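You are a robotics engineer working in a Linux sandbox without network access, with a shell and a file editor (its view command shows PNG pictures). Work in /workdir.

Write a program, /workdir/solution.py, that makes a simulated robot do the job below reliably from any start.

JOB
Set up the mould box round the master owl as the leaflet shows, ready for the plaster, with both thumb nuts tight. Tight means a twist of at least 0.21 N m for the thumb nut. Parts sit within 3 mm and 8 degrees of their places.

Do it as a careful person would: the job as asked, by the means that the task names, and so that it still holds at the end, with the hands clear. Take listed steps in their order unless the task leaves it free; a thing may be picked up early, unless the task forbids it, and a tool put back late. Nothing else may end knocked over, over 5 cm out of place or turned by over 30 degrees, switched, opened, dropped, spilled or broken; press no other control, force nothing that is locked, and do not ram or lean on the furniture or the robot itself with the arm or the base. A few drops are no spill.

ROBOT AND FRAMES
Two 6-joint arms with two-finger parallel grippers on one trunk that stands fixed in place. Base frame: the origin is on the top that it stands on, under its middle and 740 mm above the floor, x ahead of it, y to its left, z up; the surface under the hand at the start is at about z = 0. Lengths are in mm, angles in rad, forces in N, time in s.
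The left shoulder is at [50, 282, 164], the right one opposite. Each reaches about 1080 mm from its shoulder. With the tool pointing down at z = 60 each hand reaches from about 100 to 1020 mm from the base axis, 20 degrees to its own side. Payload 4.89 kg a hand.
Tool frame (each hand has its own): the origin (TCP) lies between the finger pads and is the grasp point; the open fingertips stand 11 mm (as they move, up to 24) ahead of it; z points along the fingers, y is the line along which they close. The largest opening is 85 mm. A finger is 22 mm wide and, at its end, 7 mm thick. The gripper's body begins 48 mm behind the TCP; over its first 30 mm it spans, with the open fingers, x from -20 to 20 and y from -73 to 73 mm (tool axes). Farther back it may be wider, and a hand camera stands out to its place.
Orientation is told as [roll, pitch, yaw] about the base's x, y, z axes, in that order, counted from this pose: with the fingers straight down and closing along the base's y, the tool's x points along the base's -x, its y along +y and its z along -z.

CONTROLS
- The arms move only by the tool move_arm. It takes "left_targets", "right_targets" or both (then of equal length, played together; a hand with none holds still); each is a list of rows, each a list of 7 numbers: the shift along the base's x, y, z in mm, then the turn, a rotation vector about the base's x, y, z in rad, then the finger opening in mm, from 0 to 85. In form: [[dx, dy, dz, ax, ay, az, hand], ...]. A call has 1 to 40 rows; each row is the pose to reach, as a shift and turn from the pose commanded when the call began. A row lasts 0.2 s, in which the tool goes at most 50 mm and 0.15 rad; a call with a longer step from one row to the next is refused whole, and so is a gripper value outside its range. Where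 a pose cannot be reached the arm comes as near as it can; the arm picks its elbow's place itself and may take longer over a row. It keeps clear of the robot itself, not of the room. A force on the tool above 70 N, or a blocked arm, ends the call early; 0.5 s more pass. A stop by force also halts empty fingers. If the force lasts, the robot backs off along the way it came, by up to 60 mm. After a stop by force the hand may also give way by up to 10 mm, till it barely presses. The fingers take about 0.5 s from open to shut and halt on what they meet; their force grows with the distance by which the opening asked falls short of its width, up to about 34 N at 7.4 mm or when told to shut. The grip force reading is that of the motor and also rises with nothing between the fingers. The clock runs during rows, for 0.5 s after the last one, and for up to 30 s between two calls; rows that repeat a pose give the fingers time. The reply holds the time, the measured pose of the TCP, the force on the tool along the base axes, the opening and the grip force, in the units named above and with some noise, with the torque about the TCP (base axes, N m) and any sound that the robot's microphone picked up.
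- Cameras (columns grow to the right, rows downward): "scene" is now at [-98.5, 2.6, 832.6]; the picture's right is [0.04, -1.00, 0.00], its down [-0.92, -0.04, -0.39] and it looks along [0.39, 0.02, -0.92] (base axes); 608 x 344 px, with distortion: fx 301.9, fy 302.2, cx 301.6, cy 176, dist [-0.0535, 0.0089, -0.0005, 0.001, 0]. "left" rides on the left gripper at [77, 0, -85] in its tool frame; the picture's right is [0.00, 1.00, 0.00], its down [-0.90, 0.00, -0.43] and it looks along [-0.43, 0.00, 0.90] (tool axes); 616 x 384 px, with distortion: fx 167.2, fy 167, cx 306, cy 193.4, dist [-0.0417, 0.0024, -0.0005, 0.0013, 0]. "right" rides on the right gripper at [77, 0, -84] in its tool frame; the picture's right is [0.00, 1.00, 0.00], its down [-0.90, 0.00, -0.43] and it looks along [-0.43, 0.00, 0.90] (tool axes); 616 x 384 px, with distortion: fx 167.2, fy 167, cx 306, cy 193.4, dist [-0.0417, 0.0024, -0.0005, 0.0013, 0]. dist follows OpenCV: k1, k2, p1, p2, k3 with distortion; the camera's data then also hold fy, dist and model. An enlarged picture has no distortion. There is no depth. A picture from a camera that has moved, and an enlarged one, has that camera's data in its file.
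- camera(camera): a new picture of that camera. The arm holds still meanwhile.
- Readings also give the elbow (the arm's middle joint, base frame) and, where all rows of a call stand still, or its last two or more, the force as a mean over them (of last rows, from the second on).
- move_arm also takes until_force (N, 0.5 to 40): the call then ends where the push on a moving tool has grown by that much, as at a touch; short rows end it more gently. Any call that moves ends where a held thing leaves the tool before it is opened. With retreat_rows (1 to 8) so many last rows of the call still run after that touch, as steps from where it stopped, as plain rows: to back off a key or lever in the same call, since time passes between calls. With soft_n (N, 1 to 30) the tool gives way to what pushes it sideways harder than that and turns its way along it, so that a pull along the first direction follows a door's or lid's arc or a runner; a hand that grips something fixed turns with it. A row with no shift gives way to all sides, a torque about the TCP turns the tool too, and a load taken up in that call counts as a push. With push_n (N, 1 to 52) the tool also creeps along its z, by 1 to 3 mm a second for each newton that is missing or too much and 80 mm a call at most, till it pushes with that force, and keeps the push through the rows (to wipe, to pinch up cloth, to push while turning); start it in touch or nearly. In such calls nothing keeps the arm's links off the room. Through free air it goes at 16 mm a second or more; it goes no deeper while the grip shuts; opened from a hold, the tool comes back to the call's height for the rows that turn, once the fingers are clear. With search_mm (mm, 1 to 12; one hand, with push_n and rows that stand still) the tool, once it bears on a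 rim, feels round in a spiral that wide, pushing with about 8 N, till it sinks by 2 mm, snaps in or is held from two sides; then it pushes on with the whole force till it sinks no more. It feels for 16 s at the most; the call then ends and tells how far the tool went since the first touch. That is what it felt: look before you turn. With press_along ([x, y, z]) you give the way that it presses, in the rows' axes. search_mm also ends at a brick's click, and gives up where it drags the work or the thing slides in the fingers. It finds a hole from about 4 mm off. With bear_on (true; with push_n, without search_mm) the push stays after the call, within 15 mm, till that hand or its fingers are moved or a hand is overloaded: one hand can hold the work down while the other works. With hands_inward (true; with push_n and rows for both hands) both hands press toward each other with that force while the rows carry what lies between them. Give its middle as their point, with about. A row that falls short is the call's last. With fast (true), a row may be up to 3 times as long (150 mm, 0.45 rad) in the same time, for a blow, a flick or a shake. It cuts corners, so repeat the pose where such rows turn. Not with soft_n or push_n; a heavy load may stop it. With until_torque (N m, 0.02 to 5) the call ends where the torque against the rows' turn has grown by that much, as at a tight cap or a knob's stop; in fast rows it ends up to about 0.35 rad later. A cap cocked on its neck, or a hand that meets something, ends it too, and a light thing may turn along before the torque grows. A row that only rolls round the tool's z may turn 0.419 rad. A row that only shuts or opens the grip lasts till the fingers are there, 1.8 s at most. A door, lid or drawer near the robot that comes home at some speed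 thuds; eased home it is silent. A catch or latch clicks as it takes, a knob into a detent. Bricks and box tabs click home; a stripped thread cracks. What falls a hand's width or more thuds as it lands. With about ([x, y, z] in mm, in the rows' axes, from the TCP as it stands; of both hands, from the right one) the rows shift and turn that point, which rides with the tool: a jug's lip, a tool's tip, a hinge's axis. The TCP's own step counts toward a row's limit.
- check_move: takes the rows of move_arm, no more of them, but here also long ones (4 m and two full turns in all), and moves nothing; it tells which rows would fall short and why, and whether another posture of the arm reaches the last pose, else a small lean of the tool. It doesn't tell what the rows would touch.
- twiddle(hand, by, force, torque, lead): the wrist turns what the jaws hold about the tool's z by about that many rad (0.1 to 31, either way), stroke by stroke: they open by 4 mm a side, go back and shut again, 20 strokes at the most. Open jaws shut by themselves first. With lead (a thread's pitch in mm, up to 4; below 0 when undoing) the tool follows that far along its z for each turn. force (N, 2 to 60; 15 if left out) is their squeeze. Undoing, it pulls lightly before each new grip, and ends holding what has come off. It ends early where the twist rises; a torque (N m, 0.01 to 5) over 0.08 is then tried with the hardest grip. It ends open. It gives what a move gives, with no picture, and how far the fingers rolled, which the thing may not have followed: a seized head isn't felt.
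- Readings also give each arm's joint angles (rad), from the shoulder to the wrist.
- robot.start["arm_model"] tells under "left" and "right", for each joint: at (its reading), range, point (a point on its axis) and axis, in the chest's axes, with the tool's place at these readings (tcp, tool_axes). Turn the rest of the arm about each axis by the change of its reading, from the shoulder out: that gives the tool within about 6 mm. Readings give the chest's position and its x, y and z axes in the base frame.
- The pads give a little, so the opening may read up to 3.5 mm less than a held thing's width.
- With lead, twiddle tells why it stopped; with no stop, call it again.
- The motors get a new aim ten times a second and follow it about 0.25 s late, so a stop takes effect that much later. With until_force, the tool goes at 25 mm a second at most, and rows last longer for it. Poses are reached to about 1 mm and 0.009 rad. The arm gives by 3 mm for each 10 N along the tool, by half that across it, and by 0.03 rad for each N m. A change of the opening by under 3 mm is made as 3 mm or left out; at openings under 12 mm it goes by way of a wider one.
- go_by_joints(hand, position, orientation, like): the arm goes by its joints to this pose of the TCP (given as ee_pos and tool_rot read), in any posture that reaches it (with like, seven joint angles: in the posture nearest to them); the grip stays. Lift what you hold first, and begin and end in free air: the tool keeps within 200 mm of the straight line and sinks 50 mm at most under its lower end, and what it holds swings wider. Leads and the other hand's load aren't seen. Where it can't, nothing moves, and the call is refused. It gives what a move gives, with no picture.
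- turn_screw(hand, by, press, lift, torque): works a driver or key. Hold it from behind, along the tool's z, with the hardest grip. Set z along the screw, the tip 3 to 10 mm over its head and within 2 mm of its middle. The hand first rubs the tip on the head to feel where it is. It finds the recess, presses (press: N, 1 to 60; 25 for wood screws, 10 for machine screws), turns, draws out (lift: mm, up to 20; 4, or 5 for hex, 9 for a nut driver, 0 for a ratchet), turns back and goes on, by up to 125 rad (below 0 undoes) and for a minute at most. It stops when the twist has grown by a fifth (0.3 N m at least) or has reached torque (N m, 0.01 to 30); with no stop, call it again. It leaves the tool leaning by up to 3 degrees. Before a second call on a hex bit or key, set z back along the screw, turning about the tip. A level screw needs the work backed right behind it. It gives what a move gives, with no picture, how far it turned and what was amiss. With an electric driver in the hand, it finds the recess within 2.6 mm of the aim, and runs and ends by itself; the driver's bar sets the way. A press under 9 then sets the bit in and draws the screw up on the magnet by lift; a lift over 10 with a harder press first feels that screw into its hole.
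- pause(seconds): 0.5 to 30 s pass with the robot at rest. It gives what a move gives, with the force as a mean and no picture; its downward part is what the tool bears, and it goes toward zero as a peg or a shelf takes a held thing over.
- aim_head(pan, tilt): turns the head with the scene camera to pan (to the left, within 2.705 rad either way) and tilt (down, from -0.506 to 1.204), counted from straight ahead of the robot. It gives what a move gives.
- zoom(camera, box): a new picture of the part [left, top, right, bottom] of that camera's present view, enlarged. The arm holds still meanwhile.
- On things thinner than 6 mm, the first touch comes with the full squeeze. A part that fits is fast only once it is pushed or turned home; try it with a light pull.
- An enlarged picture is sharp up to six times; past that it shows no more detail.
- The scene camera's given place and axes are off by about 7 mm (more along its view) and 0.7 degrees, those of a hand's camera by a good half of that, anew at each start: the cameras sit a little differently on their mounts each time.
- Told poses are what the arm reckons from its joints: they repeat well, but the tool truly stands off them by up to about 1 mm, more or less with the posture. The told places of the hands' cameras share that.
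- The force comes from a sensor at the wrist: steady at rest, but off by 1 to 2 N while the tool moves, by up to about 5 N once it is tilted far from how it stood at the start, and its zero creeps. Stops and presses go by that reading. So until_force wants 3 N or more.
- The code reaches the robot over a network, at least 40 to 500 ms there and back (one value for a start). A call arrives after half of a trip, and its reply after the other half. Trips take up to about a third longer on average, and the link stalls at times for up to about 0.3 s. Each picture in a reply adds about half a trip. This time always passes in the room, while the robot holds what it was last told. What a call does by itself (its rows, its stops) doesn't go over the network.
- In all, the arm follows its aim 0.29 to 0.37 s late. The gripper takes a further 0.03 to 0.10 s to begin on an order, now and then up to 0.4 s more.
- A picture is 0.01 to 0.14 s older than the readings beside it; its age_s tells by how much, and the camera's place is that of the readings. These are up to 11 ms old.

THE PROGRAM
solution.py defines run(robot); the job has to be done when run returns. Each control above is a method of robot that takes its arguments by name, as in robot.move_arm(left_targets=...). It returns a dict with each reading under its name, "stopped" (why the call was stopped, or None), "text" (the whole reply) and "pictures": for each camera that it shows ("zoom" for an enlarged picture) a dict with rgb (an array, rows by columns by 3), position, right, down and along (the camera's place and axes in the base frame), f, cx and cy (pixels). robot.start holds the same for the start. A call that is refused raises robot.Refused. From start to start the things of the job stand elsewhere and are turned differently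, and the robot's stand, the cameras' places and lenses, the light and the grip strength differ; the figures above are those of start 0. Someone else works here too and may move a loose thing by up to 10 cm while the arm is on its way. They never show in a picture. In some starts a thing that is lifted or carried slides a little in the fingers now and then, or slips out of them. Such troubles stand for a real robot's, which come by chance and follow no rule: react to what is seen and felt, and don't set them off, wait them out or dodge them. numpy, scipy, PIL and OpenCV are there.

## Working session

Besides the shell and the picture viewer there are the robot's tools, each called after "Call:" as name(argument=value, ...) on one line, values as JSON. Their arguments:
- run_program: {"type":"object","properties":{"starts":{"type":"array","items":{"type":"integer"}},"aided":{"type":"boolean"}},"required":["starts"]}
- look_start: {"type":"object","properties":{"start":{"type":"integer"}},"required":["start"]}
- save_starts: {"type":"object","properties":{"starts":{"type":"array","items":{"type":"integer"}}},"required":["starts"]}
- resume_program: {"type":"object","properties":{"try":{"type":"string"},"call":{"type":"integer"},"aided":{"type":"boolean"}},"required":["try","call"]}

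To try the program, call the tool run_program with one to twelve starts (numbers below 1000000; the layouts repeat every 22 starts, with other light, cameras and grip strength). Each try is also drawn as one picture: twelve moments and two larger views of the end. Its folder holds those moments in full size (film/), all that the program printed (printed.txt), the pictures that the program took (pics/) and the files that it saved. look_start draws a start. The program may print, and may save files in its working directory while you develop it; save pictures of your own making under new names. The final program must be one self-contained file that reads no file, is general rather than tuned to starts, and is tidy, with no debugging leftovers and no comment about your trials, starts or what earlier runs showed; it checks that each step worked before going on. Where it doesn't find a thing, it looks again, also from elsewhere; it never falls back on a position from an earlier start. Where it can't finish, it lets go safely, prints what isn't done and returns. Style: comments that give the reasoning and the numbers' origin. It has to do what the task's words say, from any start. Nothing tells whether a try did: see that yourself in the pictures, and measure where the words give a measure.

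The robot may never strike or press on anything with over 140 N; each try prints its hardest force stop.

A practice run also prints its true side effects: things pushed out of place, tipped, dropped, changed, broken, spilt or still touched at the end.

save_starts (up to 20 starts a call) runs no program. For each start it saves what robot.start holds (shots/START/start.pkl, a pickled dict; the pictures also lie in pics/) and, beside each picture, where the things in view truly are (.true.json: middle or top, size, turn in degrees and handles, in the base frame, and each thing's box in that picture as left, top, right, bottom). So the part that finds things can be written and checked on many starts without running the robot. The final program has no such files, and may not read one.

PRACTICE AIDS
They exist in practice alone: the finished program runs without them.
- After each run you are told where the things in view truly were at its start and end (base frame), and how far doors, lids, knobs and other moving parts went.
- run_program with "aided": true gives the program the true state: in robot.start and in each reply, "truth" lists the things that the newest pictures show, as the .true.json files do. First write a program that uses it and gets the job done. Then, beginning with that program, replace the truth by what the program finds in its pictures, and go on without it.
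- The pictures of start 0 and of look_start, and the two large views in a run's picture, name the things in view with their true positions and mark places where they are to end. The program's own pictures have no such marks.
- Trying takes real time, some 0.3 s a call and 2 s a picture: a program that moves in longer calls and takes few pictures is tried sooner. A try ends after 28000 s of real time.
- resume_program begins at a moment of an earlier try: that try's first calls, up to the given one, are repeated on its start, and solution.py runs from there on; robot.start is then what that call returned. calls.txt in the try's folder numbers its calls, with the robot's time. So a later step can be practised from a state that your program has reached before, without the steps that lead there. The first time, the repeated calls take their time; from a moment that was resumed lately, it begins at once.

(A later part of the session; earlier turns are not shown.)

```bash
cd /workdir/dev; cat h_look.py
```

```text
# ----------------------------------------------------------------------------
# Looking: the table, the cameras' errors, the search for things, and close looks.
# ----------------------------------------------------------------------------

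def around(thing, margin):
    """Points that frame a thing with a margin."""
    return (apply(thing.T, thing.kind.shape.points[::5])[:, None] + CUBE * (margin, margin, 1)).reshape(-1, 3)


def on_table(thing):
    return abs(apply(thing.T, thing.kind.shape.cloud)[:, 2].min()) < 1


class Looker(Rig):
    """Finds things and keeps their poses up to date."""

    CELL = 10.0     # the table is mapped in cells this wide, to know where no camera has looked yet

    def __init__(self, robot):
        super().__init__(robot)
        self.parts = parts_in_order()
        self.leaflet, self.base, self.rack, self.block = (Thing(kind) for kind in (LEAFLET, BASE, RACK, BLOCK))
        self.things = [self.leaflet, self.base, self.rack, self.block] + self.parts
        boards = [part for part in self.parts if part.kind in BOARDS]
        for board, slot in zip(boards, RACK_SLOTS):
            board.host, board.berth = self.rack, slot
        self.set_table((-110, -660), (780, 700))       # as far as the arms could reach on it
        self.walls = []

    def set_table(self, low, high):
        """The table stands in a corner, with walls along its far and its left edge."""
        self.table = np.array([low[:2], high[:2]], float)
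        self.walls = [box((high[0], 2000), (-2000, 2000), (-800, 2000)),
                      box((-2000, 2000), (high[1], 2000), (-800, 2000))]

    def table_corners(self):
        return brick(*self.table.T, (0, 0))

    def occluders(self, *but):
        return [(thing.kind.shape, thing.T) for thing in self.things if thing.T is not None and thing not in but]

    def bare_table(self, view, *but):
        """The pixels that show the table, or something on it that is not known yet."""
        ground = view.on_level(np.indices(view.size[::-1])[::-1].transpose(1, 2, 0), 0)[..., :2]
        free = ((ground > self.table[0]) & (ground < self.table[1] + 15)).all(2) & ~view.blocked
        for shape, T in self.occluders(*but):
            if view.inside(view.project(apply(T, shape.points[::20])), -30).any():
                body = view.outline([apply(T, piece) for piece in shape.pieces])
                free &= ~grown(body, min(2 * view.pixels_per_mm(T[:3, 3]), 12))
        return free

    def first_look(self):
        """Finds the table, the base and the leaflet, which is in the arms' way.
        Until it has them, the arms move only between parks, which are higher than the leaflet."""
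        self.call("aim_head", pan=0.0, tilt=1.17)       # nearly as far down as the head goes
        self.scene_lens = self.call("camera", camera="scene")["pictures"]["scene"]
        reach = self.table_corners()
        for attempt in range(4):
            view = self.scene_view(reach)
            if self.base.T is not None or self.find_table(view):
                self.survey(view)
            if self.leaflet.T is not None:
                return
            for arm in self.arms.values():
                parks = self.parking(arm)
                self.reach(arm, parks[2 * attempt % len(parks)])
        if self.base.T is None:
            raise Trouble("the base is nowhere to be seen")

    def find_table(self, view):
        """Finds the table's edges and the base, and from the base the scene camera's height and tilt."""
        colours = Colours(view, ~view.blocked)
        # The table is the largest plain patch of its colour; the floor is like it, but patterned.
        plain = (np.hypot(colours.red, colours.yellow) < 0.06) & ~view.blocked
        _, labels, stats, _ = cv2.connectedComponentsWithStats((~grown(~plain, 4)).astype(np.uint8))
        pixels = np.argwhere(grown(labels == 1 + stats[1:, 4].argmax(), 4))[::5, ::-1]
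        self.set_table(*np.percentile(view.on_level(pixels, 0), (0.03, 99.97), axis=0))
        for _, _, T in spot([BASE], 1, view, colours, self.bare_table(view), (), level=(10, 0.015, 0.015)):
            self.base.T = levelled(T)
            self.scene_error = self.base.T @ inv(T)
            view.T = self.scene_error @ view.T
            self.set_table(*np.percentile(view.on_level(pixels, 0), (0.03, 99.97), axis=0))
            self.forget_cover()
        return self.base.T is not None

    def forget_cover(self):
        x, y = (np.arange(low + 15, high - 15, self.CELL) for low, high in self.table.T)
        self.cells = np.stack(np.meshgrid(x, y, [0.0], indexing="ij"), -1)[:, :, 0]
        self.unseen = np.ones(self.cells.shape[:2], bool)

    def missing(self):
        return [thing for thing in self.things if thing.T is None]

    def survey(self, view):
        """Looks for all missing things in a view, the large ones first."""
        free = self.bare_table(view)
        colours = Colours(view, free)
        for kinds in ([LEAFLET], [BASE], [RACK], CLAYS, [PLUG], [BLOCK], [CLAW], [STUD], [OWL], [NUT]):
            wanted = [thing for thing in self.missing() if thing.kind in kinds and not thing.host]
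            riders = self.riders(wanted[0]) if wanted else []
            sought = [loaded(wanted[0], riders)] if riders else kinds
            tipped = any(thing.last_place is not None for thing in wanted)      # all things start upright
            for _, kind, T in spot(sought, len(wanted), view, colours, free, self.occluders(), tipped):
                for thing in [thing for thing in wanted if thing.T is None and (riders or thing.kind is kind)][:1]:
                    self.place(thing, T)
        for board in self.missing():
            if board.kind in BOARDS and not board.host:
                self.find_fallen(board, view, colours)
        clear = ~grown(~free, min(10 * view.pixels_per_mm(view.on_level(view.size / 2, 0)), 25))
        self.unseen &= ~view.at(clear, self.cells.reshape(-1, 3)).reshape(self.unseen.shape)

    def find_fallen(self, board, view, colours):
        """Looks for a board out of its slot. It may lie on other things, and may have pushed the
        other boards aslant; only those, the owl and the leaflet can be mistaken for it."""
        for other in self.placed():
            if other.host is self.rack:
                T, edges = self.refit(other, view)
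                if edges > 0.6:
                    other.T, other.berth = T, inv(self.rack.T) @ T
        free = self.bare_table(view, *(thing for thing in self.things if thing.kind not in (*BOARDS, OWL, LEAFLET)))
        for _, _, board.T in spot([board.kind], 1, view, colours, free, self.occluders(), True, LOOSE):
            break

    def search(self, wanted, near=None, anew=False):
        """Looks until the wanted things are found: round the point `near`, then with the scene
        camera, then with the hands at each patch of the table that no camera has shown yet."""
        def done():
            return all(thing.T is not None for thing in wanted)

        if anew:
            self.forget_cover()
        if near is not None:
            self.look_at(near)
        if not done():
            self.park_both()
            self.survey(self.scene_view(self.table_corners()))
        for _ in range(14):
            if done():
                return
            balls = np.c_[self.cells.reshape(-1, 3) + 8 * UP, np.zeros(self.unseen.size)][:, None]
            feet = [link for hand in SIDE for link in capsules(hand, np.zeros(6))[:1]]
            gaps = np.minimum.reduce([boxes.gap(balls) for boxes in self.obstacles()] + [link_gap(balls, feet)])
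            patches = cv2.GaussianBlur((self.unseen & (gaps > 14).reshape(self.unseen.shape)).astype(float), (0, 0), 2)
            if patches.max() < 0.25:
                break
            # The nearer to where a thing was last seen, or else to the base, the likelier.
            likely = self.base.T[:3, 3] if wanted[0].last_place is None else wanted[0].last_place
            away = np.linalg.norm(self.cells - likely, axis=2)
            target = self.cells.reshape(-1, 3)[((patches > 0.2) * patches * np.exp(-away / 250)).argmax()]
            self.look_at(target)
            self.unseen &= np.linalg.norm(self.cells - target, axis=2) > 35
        if not done():
            raise Trouble("not found: " + ", ".join(thing.kind.name for thing in wanted if thing.T is None))

    def posture(self, arm, q, balls, merit, squeeze=0.0):
        """Of rows of postures q (n, k, 6), the one of most merit for which the other arm can
        make room. Returns (merit, its index, the other arm's posture) or None."""
        other, best = self.other(arm), None
        parks = self.parking(other)
        # A park costs more the less handy it is, and the present one costs nothing.
        costs = ((np.abs(parks - other.q).max(1) > 0.03) * (0.5 + 0.2 * np.arange(len(parks)))
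                 + self.ill_luck(other, tool_poses(other.hand, parks), 45))
        for i in np.argsort(-merit)[:12]:
            if merit[i] == -np.inf or (best and merit[i] < best[0]):
                break
            for j in np.argsort(costs):
                if self.apart(arm, q[i], balls, parks[j]).min() > -squeeze:
                    best = max(best or (-np.inf,), (merit[i] - costs[j], i, parks[j]), key=lambda b: b[0])
                    break
        return best

    def lookout(self, arm, tools, target):
        """Of these tool poses, the handiest from which the camera has a free sight of the target."""
        q = joints_for(arm.hand, tools)
        q = q[~np.isnan(q).any(1)]
        if not len(q):
            return None
        obstacles, balls = self.obstacles(), arm.balls(arm.widest)
        safe = (self.clearance(arm.hand, q, balls, obstacles) > TRAVEL_MARGINS).all(1)
        merit = (np.minimum(self.sight_gap(arm, q, target, obstacles), 30) / 10 - self.effort(arm, q)
                 - self.ill_luck(arm, tool_poses(arm.hand, q), 90))
        best = self.posture(arm, q[:, None], balls, np.where(safe, merit, -np.inf))
        return best and (best[0], arm, q[best[1]], best[2])

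    def sight_gap(self, arm, q, target, obstacles):
        """How far the line from the hand's camera to a point passes by everything else."""
        eyes = (tool_poses(arm.hand, q) @ arm.camera)[:, None, :3, 3]
        line = target + 25 * UP + (eyes - target - 25 * UP) * np.linspace(0.05, 0.9, 12)[:, None]
        line = np.concatenate([line, np.zeros((*line.shape[:2], 1))], 2)
        other = self.other(arm)
        links_ = capsules(arm.hand, q)[:4] + capsules(other.hand, other.q)[:3]
        return np.minimum.reduce([boxes.gap(line) for boxes in obstacles] + [link_gap(line, links_)])

    def ill_luck(self, arm, tools, radius):
        """A cost for each tool pose: high if something went wrong at one like it, low if just near it."""
        return np.array([sum(6 if angle(T, tool) < 0.2 else 1 for who, T in self.mishaps
                             if who is arm and distance(T, tool) < radius) for tool in tools])

    def shun_present_views(self):
        self.mishaps += [(arm, arm.tool) for arm in self.arms.values()]

    @staticmethod
    def effort(arm, q):
        return np.linalg.norm((q - arm.q) * LEVERS, axis=1) / 500

    def look_from_above(self, target, heights):
        """Takes whichever hand sees a point best to one of these heights over it; returns that arm."""
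        # The camera looks 25 degrees past the fingers, and they hide what is beyond 40.
        tools = [flat(*target[:2], yaw, target[2]) @ pose((77 - back * height, 0, height)) @ TOOL_DOWN
                 for yaw in np.arange(12) * PI / 6 for height in heights for back in (0.1, 0.65)]
        choices = [choice for arm in self.arms.values() if (choice := self.lookout(arm, tools, target))]
        if not choices:
            raise Trouble("no hand can look there")
        _, arm, q, park = max(choices, key=lambda choice: choice[0])
        self.go(arm, q, park, arm.widest)
        return arm

    def look_at(self, target):
        """Surveys the table round a point, if a hand can get to see it."""
        with contextlib.suppress(Trouble):
            self.survey(self.hand_view(self.look_from_above(target, (180, 280)), ring(*target, 190)))

    def calibrate(self, arm):
        """Measures how the hand's camera really sits. The hand turns on the spot over the base,
        which shows the tool's axis in the camera's frame; a step aside shows the turn about it."""
        # Between 240 and 380 mm ahead, the turning hand clears both the mast and the leaflet.
        x, y = np.clip(self.base.T[0, 3], 240, 380), self.base.T[1, 3]
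        middle, sights = flat(x, y, 0, 230), []
        roll = joints_for(arm.hand, middle @ TOOL_DOWN)[0, 5]
        turns = [np.sign(arm.q[5] + 1e-9) * turn for turn in (2.36, 0.79, -0.79, -2.36)]
        for aside, turn in [(0, turn) for turn in turns] + [(-110 * SIDE[arm.hand], turns[-1] / 3)]:
            tool = shifted(middle, (0, aside, 0)) @ TOOL_DOWN @ flat(0, 0, turn - roll)
            if choice := self.lookout(arm, [tool], self.base.T[:3, 3]):
                self.go(*choice[1:])
                view = self.hand_view(arm, around(self.base, 30))
                free = self.bare_table(view, self.base)
                for _, _, T in spot([BASE], 1, view, Colours(view, free), free, (), level=(8, 0.02, 0.02)):
                    T, _ = fit(BASE.shape, T, view, (9, 9, 9, 0.05, 0.05, 0.05), 1.5, self.occluders(self.base))
                    sights.append((view.T @ inv(arm.mount), view.T, T))
        if len(sights) < 3:
            raise Trouble(f"the {arm.hand} hand did not see the base")
        # The painted owl tells the base's ends apart; most views decide.
        ends = [flat(0, 0, PI * (angle(T, self.base.T) > PI / 2)) for _, _, T in sights]
        flip = flat(0, 0, PI * (np.mean([end[0, 0] for end in ends]) < 0))
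        start = levelled(sights[0][2] @ ends[0] @ flip)
        probes = brick((-100, 100), (-60, 60), (PLATE_TOP, BOX_TOP))
        seen = [(told, apply(inv(used) @ T @ end @ flip, probes)) for (told, used, T), end in zip(sights, ends)]

        def unknowns(p):
            return pose(p[:3], p[3:6]), start @ pose((*p[6:8], 0), p[8:])

        def misses(p):
            mount, base = unknowns(p)
            # The mount's errors are told as 4 mm and 0.007 rad; the views agree to about 0.3 mm.
            return np.r_[np.ravel([apply(told @ mount, points) - apply(base, probes) for told, points in seen]),
                         p[:3] / 8, p[3:6] / 0.01, p[8:10] / 0.002]

        result = least_squares(misses, np.zeros(11), x_scale="jac")
        if np.abs(result.fun[:-8]).max() > 2.5:
            raise Trouble("the views of the base do not agree")
        arm.mount, base = unknowns(result.x)
        return levelled(base), flip

    def align_scene(self, base, flip):
        """Moves the scene camera, and all that it found, to agree with a hand's view of the base."""
        change = base @ inv(self.base.T @ flip)
        self.scene_error = change @ self.scene_error
        for thing in self.placed():
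            thing.T = change @ thing.T
        self.base.T = base
        # Each wall is taken at its place beside the work.
        edges = apply(change, [(self.table[0, 0], 0, 0), (200, self.table[0, 1], 0),
                               (self.table[1, 0], 0, 0), (200, self.table[1, 1], 0)])
        self.set_table(np.diag(edges[:2]), np.diag(edges[2:]))

    def sight(self, arm, thing):
        """Measures a thing's pose from close by; where it is not there, its pose becomes unknown."""
        view = self.hand_view(arm, around(thing, 22))
        kind, others = thing.kind, self.occluders(thing)
        if on_table(thing) and kind not in BOARDS:
            doubt, found = (3, 3, *LEVEL, 0.1), []
            T, edges = best_fit(kind.shape, [thing.T], view, doubt, 2.5, others)
            if edges < 0.85:
                free = self.bare_table(view, thing)
                found = [T for _, _, T in spot([kind], 2, view, Colours(view, free), free, others, tipped=True)]
                found.sort(key=lambda T: distance(T, thing.T))
                T, edges = best_fit(kind.shape, [thing.T] + found, view, doubt, 2.5, others)
            edges += 0.15 * bool(found)         # its colour speaks for it too
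        else:
            T, edges = self.refit(thing, view)
            edges -= 0.2 * (kind.shape.way(T, thing.T) > 5)     # seen edge on, boards are easily mistaken
        if edges > 0.6:
            thing.T = T
        elif not (thing.host and self.find_again(thing.host) > 8):
            self.lose(thing)

    def refit(self, thing, view):
        """The pose of a thing that rests on others, and the share of its edges that the view bears out.
        A board may stand anywhere along its slot, and lean in it by up to 0.16 rad."""
        shape, others = thing.kind.shape, self.occluders(thing)
        shifts = sorted(itertools.product(range(-35, 36, 5), (0, 4, -4, 8, -8)), key=lambda s: np.hypot(s[0], 4 * s[1]))
        guesses = [thing.T @ flat(x, y) for x, y in shifts]
        guesses[1:1] = [thing.T @ pose(turn=roll * X) for roll in (0.08, -0.08, 0.16, -0.16)]
        T, edges = best_fit(shape, guesses, view, (3, 3, 0.3, 0.01, 0.003, 0.03), 2.5, others, thing.T)
        if edges > 0.85:
            return T, edges
        return max((T, edges), best_fit(shape, [T, thing.T], view, (4, 4, *LOOSE, 0.1), 4, others), key=lambda f: f[1])

    def find_again(self, host):
        """Looks whether the base or the rack has been moved; returns by how much."""
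        before = host.T
        self.lose(host)
        with contextlib.suppress(Trouble):
            self.search([host], anew=True)
        found = before if host.T is None else host.T
        # Under its load the base looks much the same from both ends; nobody turns it round.
        found = found @ flat(0, 0, PI * (host is self.base and angle(found, before) > PI / 2))
        self.place(host, found)
        return host.kind.shape.way(found, before)

    def sight_base(self, arm):
        """Measures the base anew, as this hand sees it from here."""
        view = self.hand_view(arm, around(self.base, 6))
        start = levelled(self.base.T)
        guesses = [start @ flat(x, y) for x in (0, 4, -4) for y in (0, 4, -4)]
        T, edges = best_fit(BASE.shape, guesses, view, (3, 3, 0.7, 0.002, 0.002, 0.02), 2.5, self.occluders(self.base))
        if edges < 0.55:
            self.mishaps.append((arm, arm.tool))
            self.withdraw()
            self.find_again(self.base)
            raise Trouble("the base was not seen where it had been")
        # Seen from above one of its sides, the base's shadow widens it by 2 mm and its edges fit worse.
        # Such a view counts only in part, unless it shows a larger shift than that.
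        share = 1 if distance(T, self.base.T) > 3.5 else np.interp(edges, (0.55, 0.8), (0, 1))
        self.place(self.base, blend(self.base.T, T, share))

    def sight_held(self, arm, by=None):
        """Measures how the part sits in the hand, as that hand sees it or the other one, `by`.
        The pads fix it sideways, but it may slide or swivel."""
        part = arm.held
        view = self.hand_view(by or arm, around(part, 8))
        doubt = (3, 3, 3, 0.1, 0.1, 0.03) if by else (1.5, 0.5, 0.6, 0.005, 0.025, 0.1 if part.kind is NUT else 0.012)
        slips = [pose()] + [pose((x, 0, z), (0, swivel, 0))
                            for z in (0, 4, 8) for x in (0, 4, -4, 8, -8) for swivel in (0, 0.15, -0.15)][1:]
        T, edges = best_fit(part.kind.shape, [arm.tool @ slip @ arm.grip for slip in slips], view, doubt,
                            4 if by else 2.5, (), arm.tool)
        if edges < 0.62:
            raise Trouble(f"the {part.kind.name} cannot be made out in the hand")
        arm.grip, part.T = inv(arm.tool) @ T, T
```

```bash
cd /workdir/dev; sed -n 1,270p i_job.py
```

```text
# ----------------------------------------------------------------------------
# Planning: which hand takes a part, how, and where it can set it down.
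# ----------------------------------------------------------------------------

HOVER = 70.0            # from this far back along the tool a part lies in the middle of the picture
CLEAR = 50.0            # from this far above its seat it can be checked past the fingers
LEANS = (0.0, 0.26, 0.52, 0.78, 1.0)
SQUEEZES = (0.0, 5.0)   # where nothing else will do, the wide margins are cut by this much
SLOPE = 0.6             # a steeper line of closing would put the lower finger into the table
SHOVE = 45.0            # a board pushed this far past its neighbour has room for the fingers at its end
RELEASE = 7.0           # the fingers open by this much to let go
TWIST = 0.3             # N m: the 0.21 that is asked for, plus three times the sensor's noise


# tool: its pose in the part's frame; cost: the fingers' distance from the part's middle, plus as much for other faults.
Grasp = namedtuple("Grasp", "tool width cost")


def grasps(kind, lean, T, rest):
    """The ways to hold a part that lies at T, with the hand leaning so far about the line along which
    it closes: to seat the part or, if a `rest` is given, to set it down on the table that way up."""
    down, middle = -T[2, :3], kind.shape.middle
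    flips = (1,) if kind.period == ROUND and abs(down[2]) > 0.99 else (1, -1)
    # A part that is only to be got out of a tight place may be taken by the pads' edges.
    shifts = (0, 7, -7) if rest is not None and lies_alike(T, rest) else (0,)
    for (x, y, height, width, axis), flip, turn, shift in itertools.product(kind.grips, flips, {lean, -lean}, shifts):
        across = flip * axis
        if abs(across @ down) > SLOPE:
            continue
        if rest is None:
            along = apply(pose(turn=turn * across), -UP)
            tip, floors = np.array([x, y, height], float), [(np.eye(4), height)]
        else:
            along = apply(pose(turn=turn * across), unit(down - down @ across * across))
            tip = (x, y, height if axis[2] else middle[2]) + 6 * along + shift * np.cross(across, down)
            floors = [(T, 2), (rest, 2)]
        tool = tool_axes(across, along)
        # The open fingers' lowest corner is raised to the least height that it may have.
        ends = apply(tool, brick((-11, 11), (-width / 2 - 15, width / 2 + 15), (0, 0)))
        for lying, least in floors:
            up = lying[2, :3] - lying[2, :3] @ across * across
            tip = tip + up / max(up @ up, 0.1) * max(least - apply(lying, tip + ends)[:, 2].min(), 0)
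        tool[:3, 3] = tip - tip_reach(width) * along
        if all(can_hold(lying @ tool, width) for lying, _ in floors):
            yield Grasp(tool, width, np.linalg.norm((x, y) - middle[:2]) + 4 * abs(shift))


def tool_axes(across, along):
    tool = np.eye(4)
    tool[:3, :3] = np.c_[np.cross(across, along), across, along]
    return tool


def fallen_grasps(kind, lean, T, things):
    """The ways to hold a fallen board anywhere along its length: by its faces, or else by its long edges.
    Where one of those edges lies on the table, the pads take them aslant, by two corners."""
    corners_ = kind.shape.cloud - kind.shape.middle
    # roll: round the board's length, from its top edge; bite: how far the fingertips pass the first touch;
    # aside: how far from the board's middle the wrist has to be, to leave room for the other hand.
    ways = [(0, 20, 0, 0)] + [(side * PI / 2 + slant, bite, 35, 160 - 10 * bite + 100 * abs(slant))
                              for side in (1, -1) for slant in (0, 0.2, -0.2, 0.4, -0.4) for bite in (10, 6, 4.5)]
    for (roll, bite, aside, cost), flip, turn in itertools.product(ways, (1, -1), {lean, -lean}):
        _, across, inward = (pose(turn=roll * X)[:3, :3] * (1, flip, -1)).T
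        wide, deep = corners_ @ across, corners_ @ inward
        depth = bite + max(deep[side * wide > wide.max() - 0.1].min() for side in (1, -1))
        along, width = apply(pose(turn=turn * across), inward), np.ptp(wide)
        for x in np.linspace(-1, 1, 7) * (kind.length / 2 - 10):
            tip = kind.shape.middle + x * X + depth * inward
            tool = shifted(tool_axes(across, along), tip - tip_reach(width) * along)
            if (np.sign(x) * (x - 140 * along[0]) >= aside and can_hold(T @ tool, width, 1)
                    and things.gap(carried((T @ tool)[None], hand_balls(width)))[0] > 0.5):
                yield Grasp(tool, width, abs(x) + cost)


def lies_alike(A, B):
    return A[2, :3] @ B[2, :3] > 0.99


def can_hold(tool, width, slope=SLOPE):
    """Whether the fingers close about level, within the greatest lean, with the hand above the table."""
    balls = carried(tool[None], hand_balls(width))[0]
    return abs(tool[2, 1]) < slope and -tool[2, 2] > np.cos(1.07) and (balls[:, 2] - balls[:, 3]).min() > 0.5


# index: which of the offered poses; q: the joints at the start of its approach; park: the other arm's.
Stance = namedtuple("Stance", "merit index tool q park")
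ANYWHERE = Stance(14, None, None, None, None)       # the merit of a stance on the free table
Pick = namedtuple("Pick", "merit arm grasp opening stance to_seat")


class Planner(Looker):
    """Chooses grasps and postures; it moves nothing. A merit counts about as mm of room for the fingers."""

    def seat_of(self, part):
        return self.base.T @ part.seat

    def stance(self, arm, tools, backs, opening, part, squeeze):
        """The best of these tool poses to work at, each come to from `backs` away, or None."""
        shares = (0, 0.12, 0.3, 0.6, 1)
        q = joints_for(arm.hand, [shifted(T, back * share) for T, back in zip(tools, backs) for share in shares])
        q = q.reshape(len(tools), len(shares), 6)
        index = np.nonzero(np.ptp(q[..., 5], axis=1) < 1)[0]        # also drops those out of reach
        if not len(index):
            return None
        q, balls, obstacles = q[index], hand_balls(opening), self.obstacles(part)
        spare = self.clearance(arm.hand, q.reshape(-1, 6), balls, obstacles).reshape(len(q), -1, 3).min(1)
        # Room for the fingers counts most; then room for the arm, a free sight and a short way.
        merit = (np.minimum(spare[:, 1], 8) + np.minimum(spare[:, 0], 20) / 5 - self.effort(arm, q[:, -1])
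                 + np.minimum(self.sight_gap(arm, q[:, -1], tools[0][:3, 3] - 15 * UP, obstacles), 10) / 4
                 - 8 * np.maximum(np.abs(q[:, 0, 5]) - 2.5, 0) - self.ill_luck(arm, np.array(tools)[index], 45))
        fits = (spare > (-squeeze, 0.8 - squeeze / 5, 0.5)).all(1)
        best = self.posture(arm, q, balls, np.where(fits, merit, -np.inf), squeeze)
        return best and Stance(best[0], index[best[1]], tools[index[best[1]]], q[best[1], -1], best[2])

    def table_stance(self, arm, part, tools, opening, squeeze):
        """The stance for picking up or setting down, which is done along the tool."""
        return self.stance(arm, tools, [-HOVER * tool[:3, 2] for tool in tools], opening, part, squeeze)

    def seating_stance(self, arm, part, tool, width, squeeze):
        """The stance for lowering a part straight into its seat, with the tool at `tool` in its frame."""
        kind = part.kind
        tools = [shifted(self.seat_of(part), kind.drop * UP) @ alike @ tool for alike in kind.alike]
        return self.stance(arm, tools, [max(kind.entry + 25, CLEAR) * UP] * len(tools), width + RELEASE, part, squeeze)

    def best_pick(self, part, T, rest, squeeze):
        """The best way to pick up a part that lies at T, for its seat or for the `rest` given."""
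        kind, picks = part.kind, []
        for lean in LEANS:
            if (rest is None and lean > kind.lean) or any(pick.merit > 20 for pick in picks):
                break
            fallen = rest is not None and kind in BOARDS
            ways = fallen_grasps(kind, lean, T, self.obstacles(part)[1]) if fallen else grasps(kind, lean, T, rest)
            for arm, grasp in itertools.product(self.arms.values(), ways):
                end = self.seating_stance(arm, part, grasp.tool, grasp.width, squeeze) if rest is None else ANYWHERE
                tools = [T @ alike @ grasp.tool for alike in kind.alike if lies_alike(T @ alike, T)]
                for play in ((16, 9, 5) if squeeze else (16, 9)) if end else ():
                    opening = min(grasp.width + play, 85)
                    if kind.shape.gap(carried(grasp.tool[None], hand_balls(opening))[0]) < 0.8:
                        continue
                    if start := self.table_stance(arm, part, tools, opening, squeeze):
                        # A part swivels less when it is held upright and near its middle.
                        merit = start.merit + end.merit - 8 * lean - grasp.cost / 20 + (play - 16) / 2
                        picks.append(Pick(merit, arm, grasp, opening, start, rest is None))
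        return max(picks, key=lambda pick: pick.merit, default=None)

    def onward_pick(self, part, T, squeeze):
        """A pick for the seat or, where the part is not upright, one to roll it towards that. A quarter
        turn is made by taking it with the hand leaning one way and setting it down leaning the other."""
        rests = [rest for rest in part.kind.stages if tilt_of(rest) < tilt_of(T) - 0.3] or [None]
        if part.kind in BOARDS:     # it is seated from any tilt, or handed over
            rests = [None, T]
        return next(filter(None, (self.best_pick(part, T, rest, squeeze) for rest in rests)), None)

    def plan(self, part):
        """An onward pick or, if there is none, one to take the part as it lies; or None."""
        as_it_lies = max(part.kind.rests, key=lambda rest: rest[2, :3] @ part.T[2, :3])
        for squeeze in SQUEEZES:
            if pick := self.onward_pick(part, part.T, squeeze) or self.best_pick(part, part.T, as_it_lies, squeeze):
                return pick
        return None

    def free_place(self, arm):
        """The nearest free place on the table where the held part can be set down, as upright as
        the grasp allows, and then be taken onward; with the stance for it."""
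        part, tool = arm.held, inv(arm.grip)
        rest = next((rest for rest in part.kind.stages if can_hold(rest @ tool, arm.gripped)), np.eye(4))
        centred = flat(*-apply(rest, part.kind.shape.middle)[:2]) @ rest
        cells = self.cells[::3, ::3].reshape(-1, 3)
        # The hands work freely from about 260 mm off the arms' feet and 160 mm off the mast.
        cells = cells[(np.linalg.norm(np.abs(cells[:, :2]) - np.abs(ARM_FOOT[:2]), axis=1) > 260)
                      & (np.linalg.norm(cells, axis=1) > 160) & (np.abs(cells[:, 1]) < 450) & (cells[:, 0] > 50)]
        poses = np.array([[flat(x, y, yaw) @ centred for yaw in np.arange(12) * PI / 6] for x, y, _ in cells])
        balls = carried(poses.reshape(-1, 4, 4), part.kind.balls)
        gaps = np.minimum(*(boxes.gap(balls) for boxes in self.obstacles())).reshape(len(cells), -1)
        costs = np.linalg.norm(cells - part.T[:3, 3], axis=1) - 12 * np.minimum(gaps.max(1), 45)
        for i in np.argsort(costs)[:40]:
            targets = poses[i][gaps[i] > max(min(gaps[i].max(), 45) - 10, 8)]
            stance = len(targets) and self.table_stance(arm, part, list(targets @ tool), arm.gripped + RELEASE, 0)
            if stance and any(self.onward_pick(part, settled(targets[stance.index]), squeeze) for squeeze in SQUEEZES):
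                return targets[stance.index], stance
        raise Trouble(f"there is no free place for the {part.kind.name}")

    def meeting(self, giver):
        """Where the other hand can take the held board so as to seat it.
        Returns the giver's stance, the taker's grasp and the joints at the start of its approach; or None."""
        part, taker, obstacles, choices = giver.held, self.other(giver), self.obstacles(), []
        kind, back = part.kind, pose((0, 0, -HOVER))
        # Midway between the arms and well above the box, where both hands can lean freely.
        places = np.array([flat(x, 0, yaw, z) for x in (380, 500) for z in (170, 250)
                           for yaw in np.arange(24) * PI / 12])
        for grasp in (grasp for lean in LEANS[:3] for grasp in grasps(kind, lean, np.eye(4), None)):
            end = self.seating_stance(taker, part, grasp.tool, grasp.width, SQUEEZES[-1])
            for alike in kind.alike if end else ():
                # The board is tilted so that both hands lean equally far.
                mine, its = inv(giver.grip), alike @ grasp.tool
                boards = places @ resting(kind.shape, unit(mine[:3, 2] + its[:3, 2]))
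                q = np.stack([joints_for(arm.hand, boards @ tool @ way)
                              for arm, tool in ((giver, mine), (taker, its)) for way in (np.eye(4), back)], 1)
                q = q[np.abs(q[:, ::2] - q[:, 1::2]).max((1, 2)) < 1]       # also drops those out of reach
                if not len(q):
                    continue
                safe = np.all([self.clearance(arm.hand, q[:, i], arm.balls(), obstacles) > TRAVEL_MARGINS
                               for i, arm in enumerate((giver, giver, taker, taker))], axis=(0, 2))
                spare = np.minimum.reduce([self.apart(giver, q[:, i], hand_balls(85), q[:, j])
                                           for i, j in ((0, 2), (0, 3), (1, 2))])
                merit = (end.merit + np.minimum(spare, 20) / 2 - self.effort(giver, q[:, 0])
                         - self.ill_luck(taker, tool_poses(taker.hand, q[:, 2]), 45))
                if best := self.posture(giver, q[:, :1], giver.balls(), np.where(safe & (spare > 0), merit, -np.inf)):
                    merit, i, park = best
                    stance = Stance(merit, i, tool_poses(giver.hand, q[i, 0])[0], q[i, 0], park)
                    choices.append((stance, grasp._replace(tool=its), q[i, 3]))
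        return max(choices, key=lambda choice: choice[0].merit, default=None)

    def shove_for(self, part):
        """How a shut hand can push a board along itself by its end: (arm, stance, way), or None."""
        choices, (_, things) = [], self.obstacles(part)
        for arm, T in itertools.product(self.arms.values(), part.T @ part.kind.alike):
            # The fingers come down 10 mm behind the board, and reach 5 mm under the middle of its end.
            way = unit(T[:3, 0] * (1, 1, 0)) * (SHOVE + 10)
            behind, ahead = (apply(T, part.kind.shape.middle + side * part.kind.length / 2 * X) for side in (-1, 1))
            start = flat(*behind[:2], yaw_of(T), max(behind[2] - 5, 2) + tip_reach(0)) @ flat(-21, 0)
            tools = [start @ flat(0, 0, yaw) @ TOOL_DOWN for yaw in np.arange(4) * PI / 2]
            tools = [tool for tool in tools if self.stance(arm, [shifted(tool, way)], [-way], 0, part, SQUEEZES[-1])]
            if stance := tools and self.table_stance(arm, part, tools, 0, SQUEEZES[-1]):
                room = things.gap(np.array([[(*(ahead + share * way), 0) for share in (0.5, 1)]]))[0]
                choices.append((stance.merit + room, arm, stance, way))
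        return max(choices, key=lambda choice: choice[0])[1:] if choices else None


# ----------------------------------------------------------------------------
# The job: taking each part, seating it and checking it.
# ----------------------------------------------------------------------------

# Where a part is tried, counted from its seat: twice dead on, then along a spiral. The arm's joints move in
# steps, which scatters the hand by 0.4 mm, sight errs by as much again, and the fits have about 0.8 mm of play.
PECKS = np.array([(0, 0)] * 2 + [np.sqrt(k / 5) * np.array([np.cos(2.4 * k), np.sin(2.4 * k)]) for k in range(3, 17)])
BOARD_PECKS = PECKS * (2.5, 0.6)        # the hand sees its board edge on: well across, but badly along it


class Job(Planner):
    """Does the steps. Moves that end in a touch stop at 3 to 5 N, just over the force sensor's error."""

    def take_stance(self, arm, stance, opening=None):
        """If this fails, both arms' postures stay on the list of mishaps."""
        other = self.other(arm)
        self.mishaps += [(arm, stance.tool), (other, tool_poses(other.hand, stance.park)[0])]
        self.go(arm, stance.q, stance.park, opening, then=[stance.tool])
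        del self.mishaps[-2:]

    def back_off(self, arm, way=None):
        self.move(arm, shifted(arm.tool, -HOVER * arm.tool[:3, 2] if way is None else way), step=20)

    def take(self, part):
        """Picks a part up; returns the pick. Someone may move the part while the arm is on its way,
        so the hand looks on arrival, and goes for it only if it lies within 10 mm of where it was expected."""
        sure = False
        for _ in range(6):
            if part.T is None:
                self.search([part], part.last_place, anew=True)
            if not (pick := self.plan(part) or self.plan_for_twin(part)):
                self.unblock(part)
                raise Trouble(f"no hand could get at the {part.kind.name}")
            arm, tool, expected = pick.arm, pick.stance.tool, part.T
            self.take_stance(arm, pick.stance, pick.opening)
            if sure:
                break
            self.sight(arm, part)
            sure = part.T is not None and distance(part.T, expected) < 10
        else:
```

```bash
cd /workdir/dev; sed -n 271,521p i_job.py; cat z_debug.py
```

```text
            raise Trouble(f"the {part.kind.name} does not stay put")
        grip = self.close_on(arm, part, pick.grasp, tool)
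        if part.kind is NUT and part.T[2, 3] > BOX_TOP:
            self.unscrew(arm)
        arm.held, arm.grip, arm.gripped, part.host = part, grip, max(pick.grasp.width, arm.width), None
        self.back_off(arm)
        return pick

    def plan_for_twin(self, part):
        """Parts of a kind can stand in for each other, and taking one may clear the way to the next."""
        for twin in self.placed(part):
            if twin.kind is part.kind and not twin.done and self.plan(twin):
                part.change_places(twin)
                return self.plan(part)
        return None

    def close_on(self, arm, part, grasp, tool):
        """Goes in to the tool pose and shuts the fingers; returns the part's pose in the hand."""
        opening = arm.opening
        self.mishaps.append((arm, tool))
        self.line(arm, tool, until_force=5)
        if distance(arm.tool, tool) > 2.5:
            raise Trouble(f"the hand did not get down to the {part.kind.name}")
        self.set_fingers(arm, 0)
        if abs((width := arm.width) - grasp.width) > PAD_GIVE:
            self.set_fingers(arm, opening)
            raise Trouble(f"the fingers closed to {width} mm on the {part.kind.name}")
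        self.mishaps.pop()
        # The pads have centred the part and turned it square to them.
        return shifted(inv(grasp.tool), (inv(arm.tool) @ tool)[:3, 3] * (1, 0, 1))

    def unblock(self, part):
        """A fallen board that leans on another is pushed along until its end stands out.
        It gets a fresh look, as does any part on the table, which may not lie as it seemed to."""
        fallen = part.kind in BOARDS and not part.host and distance(part.T, self.seat_of(part)) > 30
        if shove := fallen and np.linalg.norm(part.middle - self.rack.middle) < 120 and self.shove_for(part):
            arm, stance, way = shove
            self.take_stance(arm, stance, 0)
            if not self.line(arm, stance.tool, until_force=4)["stopped"]:
                self.line(arm, shifted(stance.tool, way), step=5, until_force=5)
                self.line(arm, shifted(arm.tool, -5 * unit(way)))
            self.back_off(arm)
        if fallen or on_table(part):
            self.shun_present_views()
            self.lose(part)

    def let_go(self, arm):
        arm.held = None
        self.set_fingers(arm, arm.gripped + RELEASE)

    def put_aside(self, arm):
        """Sets the held part down on the table, by feel where it cannot be made out in the hand."""
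        part = arm.held
        target, stance = self.free_place(arm)
        self.take_stance(arm, stance)
        with contextlib.suppress(Trouble):
            self.sight_held(arm)
        self.line(arm, shifted(target, -3 * UP) @ inv(arm.grip), step=2.5, until_force=3)
        self.let_go(arm)
        part.T = settled(target)
        self.back_off(arm)

    def hand_over(self, giver, stance, grasp, q):
        """Passes the held board to the other hand, which takes it as it is needed in the seat."""
        part, taker = giver.held, self.other(giver)
        self.take_stance(giver, stance)
        self.mishaps.append((taker, part.T @ grasp.tool))
        self.travel(taker, q, grasp.width + 32, then=[part.T @ grasp.tool])
        self.sight_held(giver, taker)
        self.mishaps.pop()
        try:
            taker.grip = self.close_on(taker, part, grasp, part.T @ grasp.tool)
            taker.held, taker.gripped = part, max(grasp.width, taker.width)
            self.let_go(giver)
        finally:
            self.back_off(giver if taker.held else taker)

    def regrip(self, arm):
        """A board that is held by its edges cannot be stood on the table, so the other hand takes it."""
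        if meeting := arm.held.kind in BOARDS and not can_hold(inv(arm.grip), arm.gripped) and self.meeting(arm):
            self.hand_over(arm, *meeting)
        else:
            self.put_aside(arm)

    def line_up(self, arm):
        """Brings the held part to just above its guides, going by sight; returns its seat."""
        part, kind = arm.held, arm.held.kind
        for height in (kind.entry + 7, kind.entry + 3):
            self.sight_base(arm)
            self.sight_held(arm)
            seat = kind.like(self.seat_of(part), part.T)
            self.move(arm, shifted(seat, height * UP) @ inv(arm.grip))
        return seat

    def insert(self, arm):
        """Lowers the held part into its seat. Where it bears on a rim it is lifted and tried
        a little to one side; rubbing it round instead would drag the loose boards over."""
        part, kind = arm.held, arm.held.kind
        home = shifted(self.line_up(arm), kind.drop * UP)
        for i, (x, y) in enumerate(BOARD_PECKS if kind in BOARDS else PECKS):
            if i:
                self.line(arm, home @ flat(x, y, 0, part.T[2, 3] - home[2, 3] + 3) @ inv(arm.grip))
            self.line(arm, home @ flat(x, y, 0, 0 if kind is OWL else -2.5) @ inv(arm.grip), step=2.5, until_force=5)
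            if part.T[2, 3] - home[2, 3] < 2.5:
                return
        self.mishaps.append((arm, home @ inv(arm.grip)))        # so that it is next tried, and seen, from another side
        raise Trouble(f"the {kind.name} does not go in")

    def seat(self, arm):
        part = arm.held
        for squeeze in SQUEEZES:
            if stance := self.seating_stance(arm, part, inv(arm.grip), arm.gripped, squeeze):
                break
        else:
            return self.regrip(arm)
        self.take_stance(arm, stance)
        self.insert(arm)
        if part.kind is NUT:
            self.tighten(arm)
        else:
            self.let_go(arm)
            part.T = shifted(part.T, -part.kind.drop * UP)
        self.back_off(arm, CLEAR * UP)
        self.check(arm, part)

    def tighten(self, arm):
        """Runs the nut down until it has twice in a row stood the twist asked for. The hand ends open."""
        part, arm.held, stands = arm.held, None, 0
        lowest = arm.tool[2, 3] - NUT.drop - 3      # any lower, and the nut has not followed the fingers
        for _ in range(7):                          # a call makes two and a half of the six turns
            reply = self.call("twiddle", hand=arm.hand, by=31, lead=PITCH, torque=TWIST)
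            part.T, arm.opening = arm.tool @ arm.grip, arm.width
            stands = stands + 1 if "torque asked" in reply["text"] else 0
            if stands == 2:
                return
            if arm.tool[2, 3] < lowest:
                break
        raise Trouble("the thumb nut does not get tight")

    def unscrew(self, arm):
        """Takes a nut off its thread for a fresh start. The hand ends shut once the nut is free."""
        width = arm.width
        for _ in range(5):
            self.call("twiddle", hand=arm.hand, by=-31, lead=-PITCH, force=30)
            if arm.width < width + 3:
                return
        arm.opening = arm.width
        raise Trouble("the thumb nut does not come off")

    def sits(self, arm, part):
        """Whether the part is seen in its seat; None if too little of it is seen to tell."""
        view = self.hand_view(arm, around(part, 6))
        seat = part.kind.like(self.seat_of(part), part.T)
        spin = 0.1 if part.kind is NUT else 0.03
        T, edges = best_fit(part.kind.shape, [seat, part.T, seat @ flat(0, 0, 2 * spin)], view,
                            (1.5, 1.5, 1.0, 0.03, 0.03, spin), 2.5, self.occluders(part), seat)
        if edges < 0.4:
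            return None
        part.T, seat = T, part.kind.like(seat, T)
        # A tight nut is on its screw for certain; if it seems to be beside it, it has dragged the base along.
        off = (T - seat)[:3, 3] * ((0.4, 0.4, 1) if part.kind is NUT else 1)
        # A little under the 3 mm and 8 degrees that are allowed, since sight errs too.
        return np.linalg.norm(off) < 2.4 and angle(T, seat) < 0.11

    def look_over(self, part):
        """Takes a hand to where it sees a part on the base from elsewhere; returns that arm."""
        self.shun_present_views()
        arm = self.look_from_above(part.middle, (120, 160))
        self.sight_base(arm)
        return arm

    def check(self, arm, part):
        self.sight_base(arm)
        if not (self.sits(arm, part) or self.sits(self.look_over(part), part)):
            raise Trouble(f"the {part.kind.name} is not in its place")
        part.host, part.berth = self.base, part.kind.like(part.seat, inv(self.base.T) @ part.T)

    def holder(self):
        return next((arm for arm in self.arms.values() if arm.held), None)

    def assemble(self, part):
        """Seats a part. After every third failure it is gripped afresh."""
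        failures, to_seat, self.mishaps = 0, True, []
        for _ in range(14):
            try:
                if failures:
                    self.withdraw()
                if not self.holder():
                    to_seat = self.take(part).to_seat
                (self.seat if to_seat else self.regrip)(self.holder())
                if part.done:
                    return
                to_seat = True
            except Trouble as trouble:
                print(f"Trying again: {trouble}.")
                failures += 1
                to_seat = failures % 3 != 2
        # A part that is all but seated and cannot be got at any more does not hinder the later steps.
        if self.holder() or part.T is None or distance(part.T, self.seat_of(part)) > 4:
            raise Trouble(f"the {part.kind.name} could not be seated")

    def prepare(self):
        self.first_look()
        for i, arm in enumerate(self.arms.values()):
            base, flip = retried(self.calibrate, arm)
            if i == 0:
                self.align_scene(base, flip)
            if self.missing():
                self.survey(self.scene_view(self.table_corners()))
        if self.missing():
            retried(self.search, self.parts)

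    def finish(self):
        """Sets down whatever is still held, on a free place or else right where it is, and parks."""
        for step in (self.withdraw, self.set_down, self.lower, self.withdraw, self.park_both):
            with contextlib.suppress(Trouble):
                step()

    def set_down(self):
        if arm := self.holder():
            self.put_aside(arm)

    def lower(self):
        if arm := self.holder():
            self.line(arm, shifted(arm.tool, -arm.held.T[2, 3] * UP), until_force=4)
            self.let_go(arm)

    def run(self):
        try:
            self.prepare()
            for part in self.parts:
                if not part.done:
                    self.assemble(part)
        except Exception as fault:      # whatever it is, the hands must not be left holding or touching anything
            print(f"Stopped: {fault}.")
        self.finish()
        left = [part.kind.name for part in self.parts if not part.done]
        print(f"Not in place: {', '.join(left)}." if left else "The mould box is set up, with both thumb nuts tight.")


def retried(step, *arguments):
    for _ in range(2):
        try:
            return step(*arguments)
        except Trouble as trouble:
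            print(f"Trying again: {trouble}.")
    return step(*arguments)


def run(robot):
    Job(robot).run()

# ---- development only ----
import pickle, time, traceback, os
from PIL import Image
np.set_printoptions(precision=2, suppress=True, linewidth=170)
DBG = dict(n=0, calls=0, t=0.0, job=None, pics=0, edges=0, cpu=0)
def rel(A, B):
    D = inv(A) @ B
    return '(%.2f %.2f %.2f | %.0f %.0f %.0f)' % (*D[:3, 3], *(1000 * turn_of(D)))
def log(*a):
    with open('log.txt', 'a') as f: print('[%d %.0fs]' % (DBG['calls'], DBG['t']), *a, file=f)
def say(*a): log(*a); print('[%d]' % DBG['calls'], *a, flush=True)
class Spy:
    def __init__(self, robot): self.robot, self.start, self.Refused = robot, robot.start, robot.Refused
    def __getattr__(self, control): return lambda **k: call(self.robot, control, **k)
_rig_init = Rig.__init__
def rig_init(self, robot): _rig_init(self, Spy(robot)); DBG['job'] = self
Rig.__init__ = rig_init
def call(robot, control, **k):
    try: r = getattr(robot, control)(**k)
    except robot.Refused as e: log('REFUSED', control, e); raise
    finally: DBG['calls'] += 1
    DBG['t'] = r.get('time', DBG['t']); DBG['reply'] = r
    opts = {a: b for a, b in k.items() if 'targets' not in a}
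    if control == 'check_move':
        if 'every row' not in r['text']: log('CHECK_MOVE', len(next(iter(k.values()))), r['text'][:250])
    elif control not in ('zoom', 'camera', 'aim_head'):
        hand = k.get('hand') or ('left' if 'left_targets' in k else 'right')
        extra = [l for l in r['text'].split('\n') if not l.startswith(('left_', 'right_', 'time', 'chest', 'head')) and 'joints allow' not in l and 'so far' not in l and l.strip()]
        if opts or r['stopped'] or extra:
            log('    ', control, opts, 'z %.2f' % r[hand + '_ee_pos'][2], 'F', r[hand + '_force'], 'M', r[hand + '_ft_torque'], 'w', r[hand + '_grip_width'], '|', ' / '.join(extra).replace('; the commanded pose', '#').split('#')[0].replace('the force on the tool changed by as much as was asked', 'TOUCH')[:400])
    return r
def wrap(cls, name, after=None, before=None):
    f = getattr(cls, name, None)
    if f is None: return
    def g(self, *a, **k):
        s = before(self, *a, **k) if before else None
        t = time.process_time(); r = None
        try:
            r = f(self, *a, **k); return r
        finally:
            DBG['cpu'] = time.process_time() - t
            if after:
                try: after(self, s, r, *a, **k)
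                except Exception as e: log('debug hook', name, repr(e))
    setattr(cls, name, g)
def snap(self, name, things, view=None):
    view = view or DBG['view']; im = view.rgb.copy(); DBG['pics'] += 1
    im[view.blocked] = im[view.blocked] * 0.8 + (0, 0, 40)
    for t in things:
        if t.T is not None:
            for u in view.project(apply(t.T, visible_edges(t.kind.shape, t.T, view, self.occluders(t))[0])):
                cv2.circle(im, tuple(int(x * 8) for x in u), 5, (255, 0, 255), -1, cv2.LINE_AA, 3)
    n = 'd%03d_%s' % (DBG['calls'], name.replace(' ', '_'))
    Image.fromarray(im).save(n + '.jpg', quality=85)
    if view.size[0] < 700:
        pickle.dump(dict(png=cv2.imencode('.jpg', view.rgb[..., ::-1], [cv2.IMWRITE_JPEG_QUALITY, 97])[1], T=view.T, f=view.f, centre=view.centre, blocked=np.packbits(view.blocked), things=[(t.kind.name, t.T) for t in self.things], before=DBG.get('before'),
                     focus=[self.things.index(t) for t in things], arms={h: (a.tool, a.q, a.width, a.grip) for h, a in self.arms.items()}), open(n + '.pkl', 'wb'))
def keep(self, s, r, *a, **k): DBG['view'] = r; DBG['before'] = [t.T for t in self.things]
wrap(Rig, 'hand_view', keep); wrap(Rig, 'scene_view', keep)
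_best_fit = best_fit
def best_fit(*a, **k):
    r = _best_fit(*a, **k); DBG['edges'] = r[1]; return r
_spot = spot
def spot(*a, **k):
    r = _spot(*a, **k); DBG['edges'] = r[0][0] if r else 0; return r
_lsq = least_squares
def least_squares(*a, **k):
    r = _lsq(*a, **k); log('calib', r.x[:3], 1000 * r.x[3:6], 'tilt', 1000 * r.x[8:10], 'rms %.2f max %.2f n %d' % (r.fun[:-8].std(), np.abs(r.fun[:-8]).max(), len(r.fun) // 24)); return r
def a_survey(self, s, r, view):
    new = [t for t in s if t.T is not None]
    log('survey %.1fs' % DBG['cpu'], 'found', [(t.kind.name, *t.T[:2, 3].round().astype(int).tolist()) for t in new] if len(new) < 6 else len(new), 'missing', [t.kind.name for t in self.missing()]); snap(self, 'survey', new)
wrap(Looker, 'survey', a_survey, lambda self, v: self.missing())
wrap(Looker, 'look_at', None, lambda self, t: log('look_at', t))
wrap(Looker, 'align_scene', lambda self, s, r, *a: log('table', self.table.ravel(), 'base', self.base.T[:2, 3], np.degrees(yaw_of(self.base.T)).round(1)))
def a_sight(self, s, r, arm, t):
    log('  sight', t.kind.name, 'LOST' if t.T is None else rel(s, t.T) + str(-t.T[2, :3]), 'q %.2f' % DBG['edges']); snap(self, 'sight_' + t.kind.name, [t])
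wrap(Looker, 'sight', a_sight, lambda self, arm, t: t.T)
def a_base(self, s, r, arm, *a):
    log('  base', rel(s, self.base.T), 'z %.2f e %.2f' % (self.base.T[2, 3], DBG['edges'])); snap(self, 'base', [self.base] + [p for p in self.parts if p.done])
wrap(Looker, 'sight_base', a_base, lambda self, arm, *a: self.base.T)
def off_seat(self, part): return rel(part.kind.like(self.seat_of(part), part.T), part.T)
def a_held(self, s, r, arm, *a):
    D = arm.grip @ inv(s[0]); log('  held', rel(pose(), D), 'e %.2f' % DBG['edges'], 'w', arm.width, 'off seat', off_seat(self, s[1])); snap(self, 'held_' + s[1].kind.name, [s[1]])
wrap(Looker, 'sight_held', a_held, lambda self, arm, *a: (arm.grip, arm.held))
wrap(Planner, 'plan', lambda self, s, r, part, *a: log('plan %.1fs' % DBG['cpu'], self.parts.index(part), part.kind.name, part.T[:3, 3].round(), r and (r.arm.hand, 'lean', round(float(np.arccos(min(-r.stance.tool[2, 2], 1))), 2), 'open', r.opening, 'park', r.stance.park[[0, 2]].tolist(), 'seat' if r.to_seat else 'ASIDE', 'down', -part.T[2, :3])))
wrap(Planner, 'meeting', lambda self, s, r, arm: log('meeting %.1fs' % DBG['cpu'], r and (round(r[0].merit, 1), r[0].tool[:3, 3], r[1].tool[:3, 2])))
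wrap(Planner, 'shove_for', lambda self, s, r, part: log('SHOVE', r and (r[0].hand, r[1].tool[:3, 3], r[2])))
wrap(Looker, 'find_fallen', lambda self, s, r, b, *a: log('fallen %.1fs' % DBG['cpu'], b.T is not None and (apply(b.T, b.kind.shape.middle), -b.T[2, :3]), 'q %.2f' % DBG['edges']))
wrap(Planner, 'free_place', lambda self, s, r, arm: log('free place %.1fs' % DBG['cpu'], r and r[0][:3, 3]))
wrap(Job, 'line_up', lambda self, s, r, arm: log('  lined up', off_seat(self, arm.held)))
wrap(Rig, 'route', lambda self, s, r, *a: (r is None or len(r) not in (2, 4) or DBG['cpu'] > 1.5) and log('route', r and len(r), '%.1fs' % DBG['cpu']))
wrap(Rig, 'set_fingers', lambda self, s, r, arm, o: o < arm.width - 3 and log('  grip', arm.width, DBG['reply'][arm.hand + '_gripper_force'], DBG['reply'][arm.hand + '_force']))
wrap(Job, 'insert', lambda self, s, r, arm: log('  PECKS', (DBG['calls'] - DBG['lined'] + 1) // 2))
wrap(Job, 'line_up', lambda self, s, r, arm: DBG.update(lined=DBG['calls']))
wrap(Job, 'let_go', None, lambda self, arm, *a: log('  let go at', off_seat(self, arm.held)))
def a_check(self, s, r, arm, part):
    log('CHECK', self.parts.index(part), part.kind.name, r, part.T is not None and off_seat(self, part), 'e %.2f' % DBG['edges']); snap(self, 'check_' + part.kind.name, [part])
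wrap(Job, 'sits', a_check)
_T = Trouble.__init__
def _init(self, *a): _T(self, *a); log('TROUBLE', *a)
Trouble.__init__ = _init
KINDS = [*CLAYS, OWL, PLUG, STUD, LONG_BOARD, SHORT_BOARD, CLAW, NUT, BASE, BLOCK, RACK, LEAFLET]
def save_state(self, part, *a, **k):
    if any(arm.held for arm in self.arms.values()): return
    plain = lambda o, skip: {k: v for k, v in vars(o).items() if k not in skip}
    pickle.dump(dict(calls=DBG['calls'], job=plain(self, ('robot', 'arms', 'things', 'parts', 'leaflet', 'base', 'rack', 'block', 'mishaps')), arms={h: plain(a, ()) for h, a in self.arms.items()},
                     things=[dict(plain(t, ('kind', 'seat')), host=t.host and self.things.index(t.host)) for t in self.things]), open('state_%03d.pkl' % DBG['calls'], 'wb'))
wrap(Job, 'take', None, save_state)
RESUME = None
def resume():
    S = pickle.load(open(RESUME, 'rb')); DBG['calls'] = S['calls']
    def prepare(self):
        vars(self).update(S['job'])
        for h, a in self.arms.items(): vars(a).update(S['arms'][h]); a.read(self.robot.start)
        for t, v in zip(self.things, S['things']): vars(t).update(v, host=v['host'] and self.things[v['host']])
    Job.prepare = prepare
    return S
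def traced(f):
    def g(*a, **k):
        try: return f(*a, **k)
        except Trouble: raise
        except Exception: log(traceback.format_exc()); raise
    return g
Job.assemble, Job.prepare = traced(Job.assemble), traced(Job.prepare)
_run = run
_print = print
def print(*a, **k):
    if not str(a[0]).startswith("Trying"): _print(*a, **k)
def run(robot):
    if RESUME:
        S = resume(); robot.start['pictures'] = dict(scene=S['job']['scene_lens'], **{h: a['lens'] for h, a in S['arms'].items()})
    try: _run(robot)
    except BaseException: log(traceback.format_exc()); say(traceback.format_exc().strip().split('\n')[-1])
    say('END %.0f s' % DBG['t'], ''.join('x' if p.done else '.' for p in DBG['job'].parts))
```

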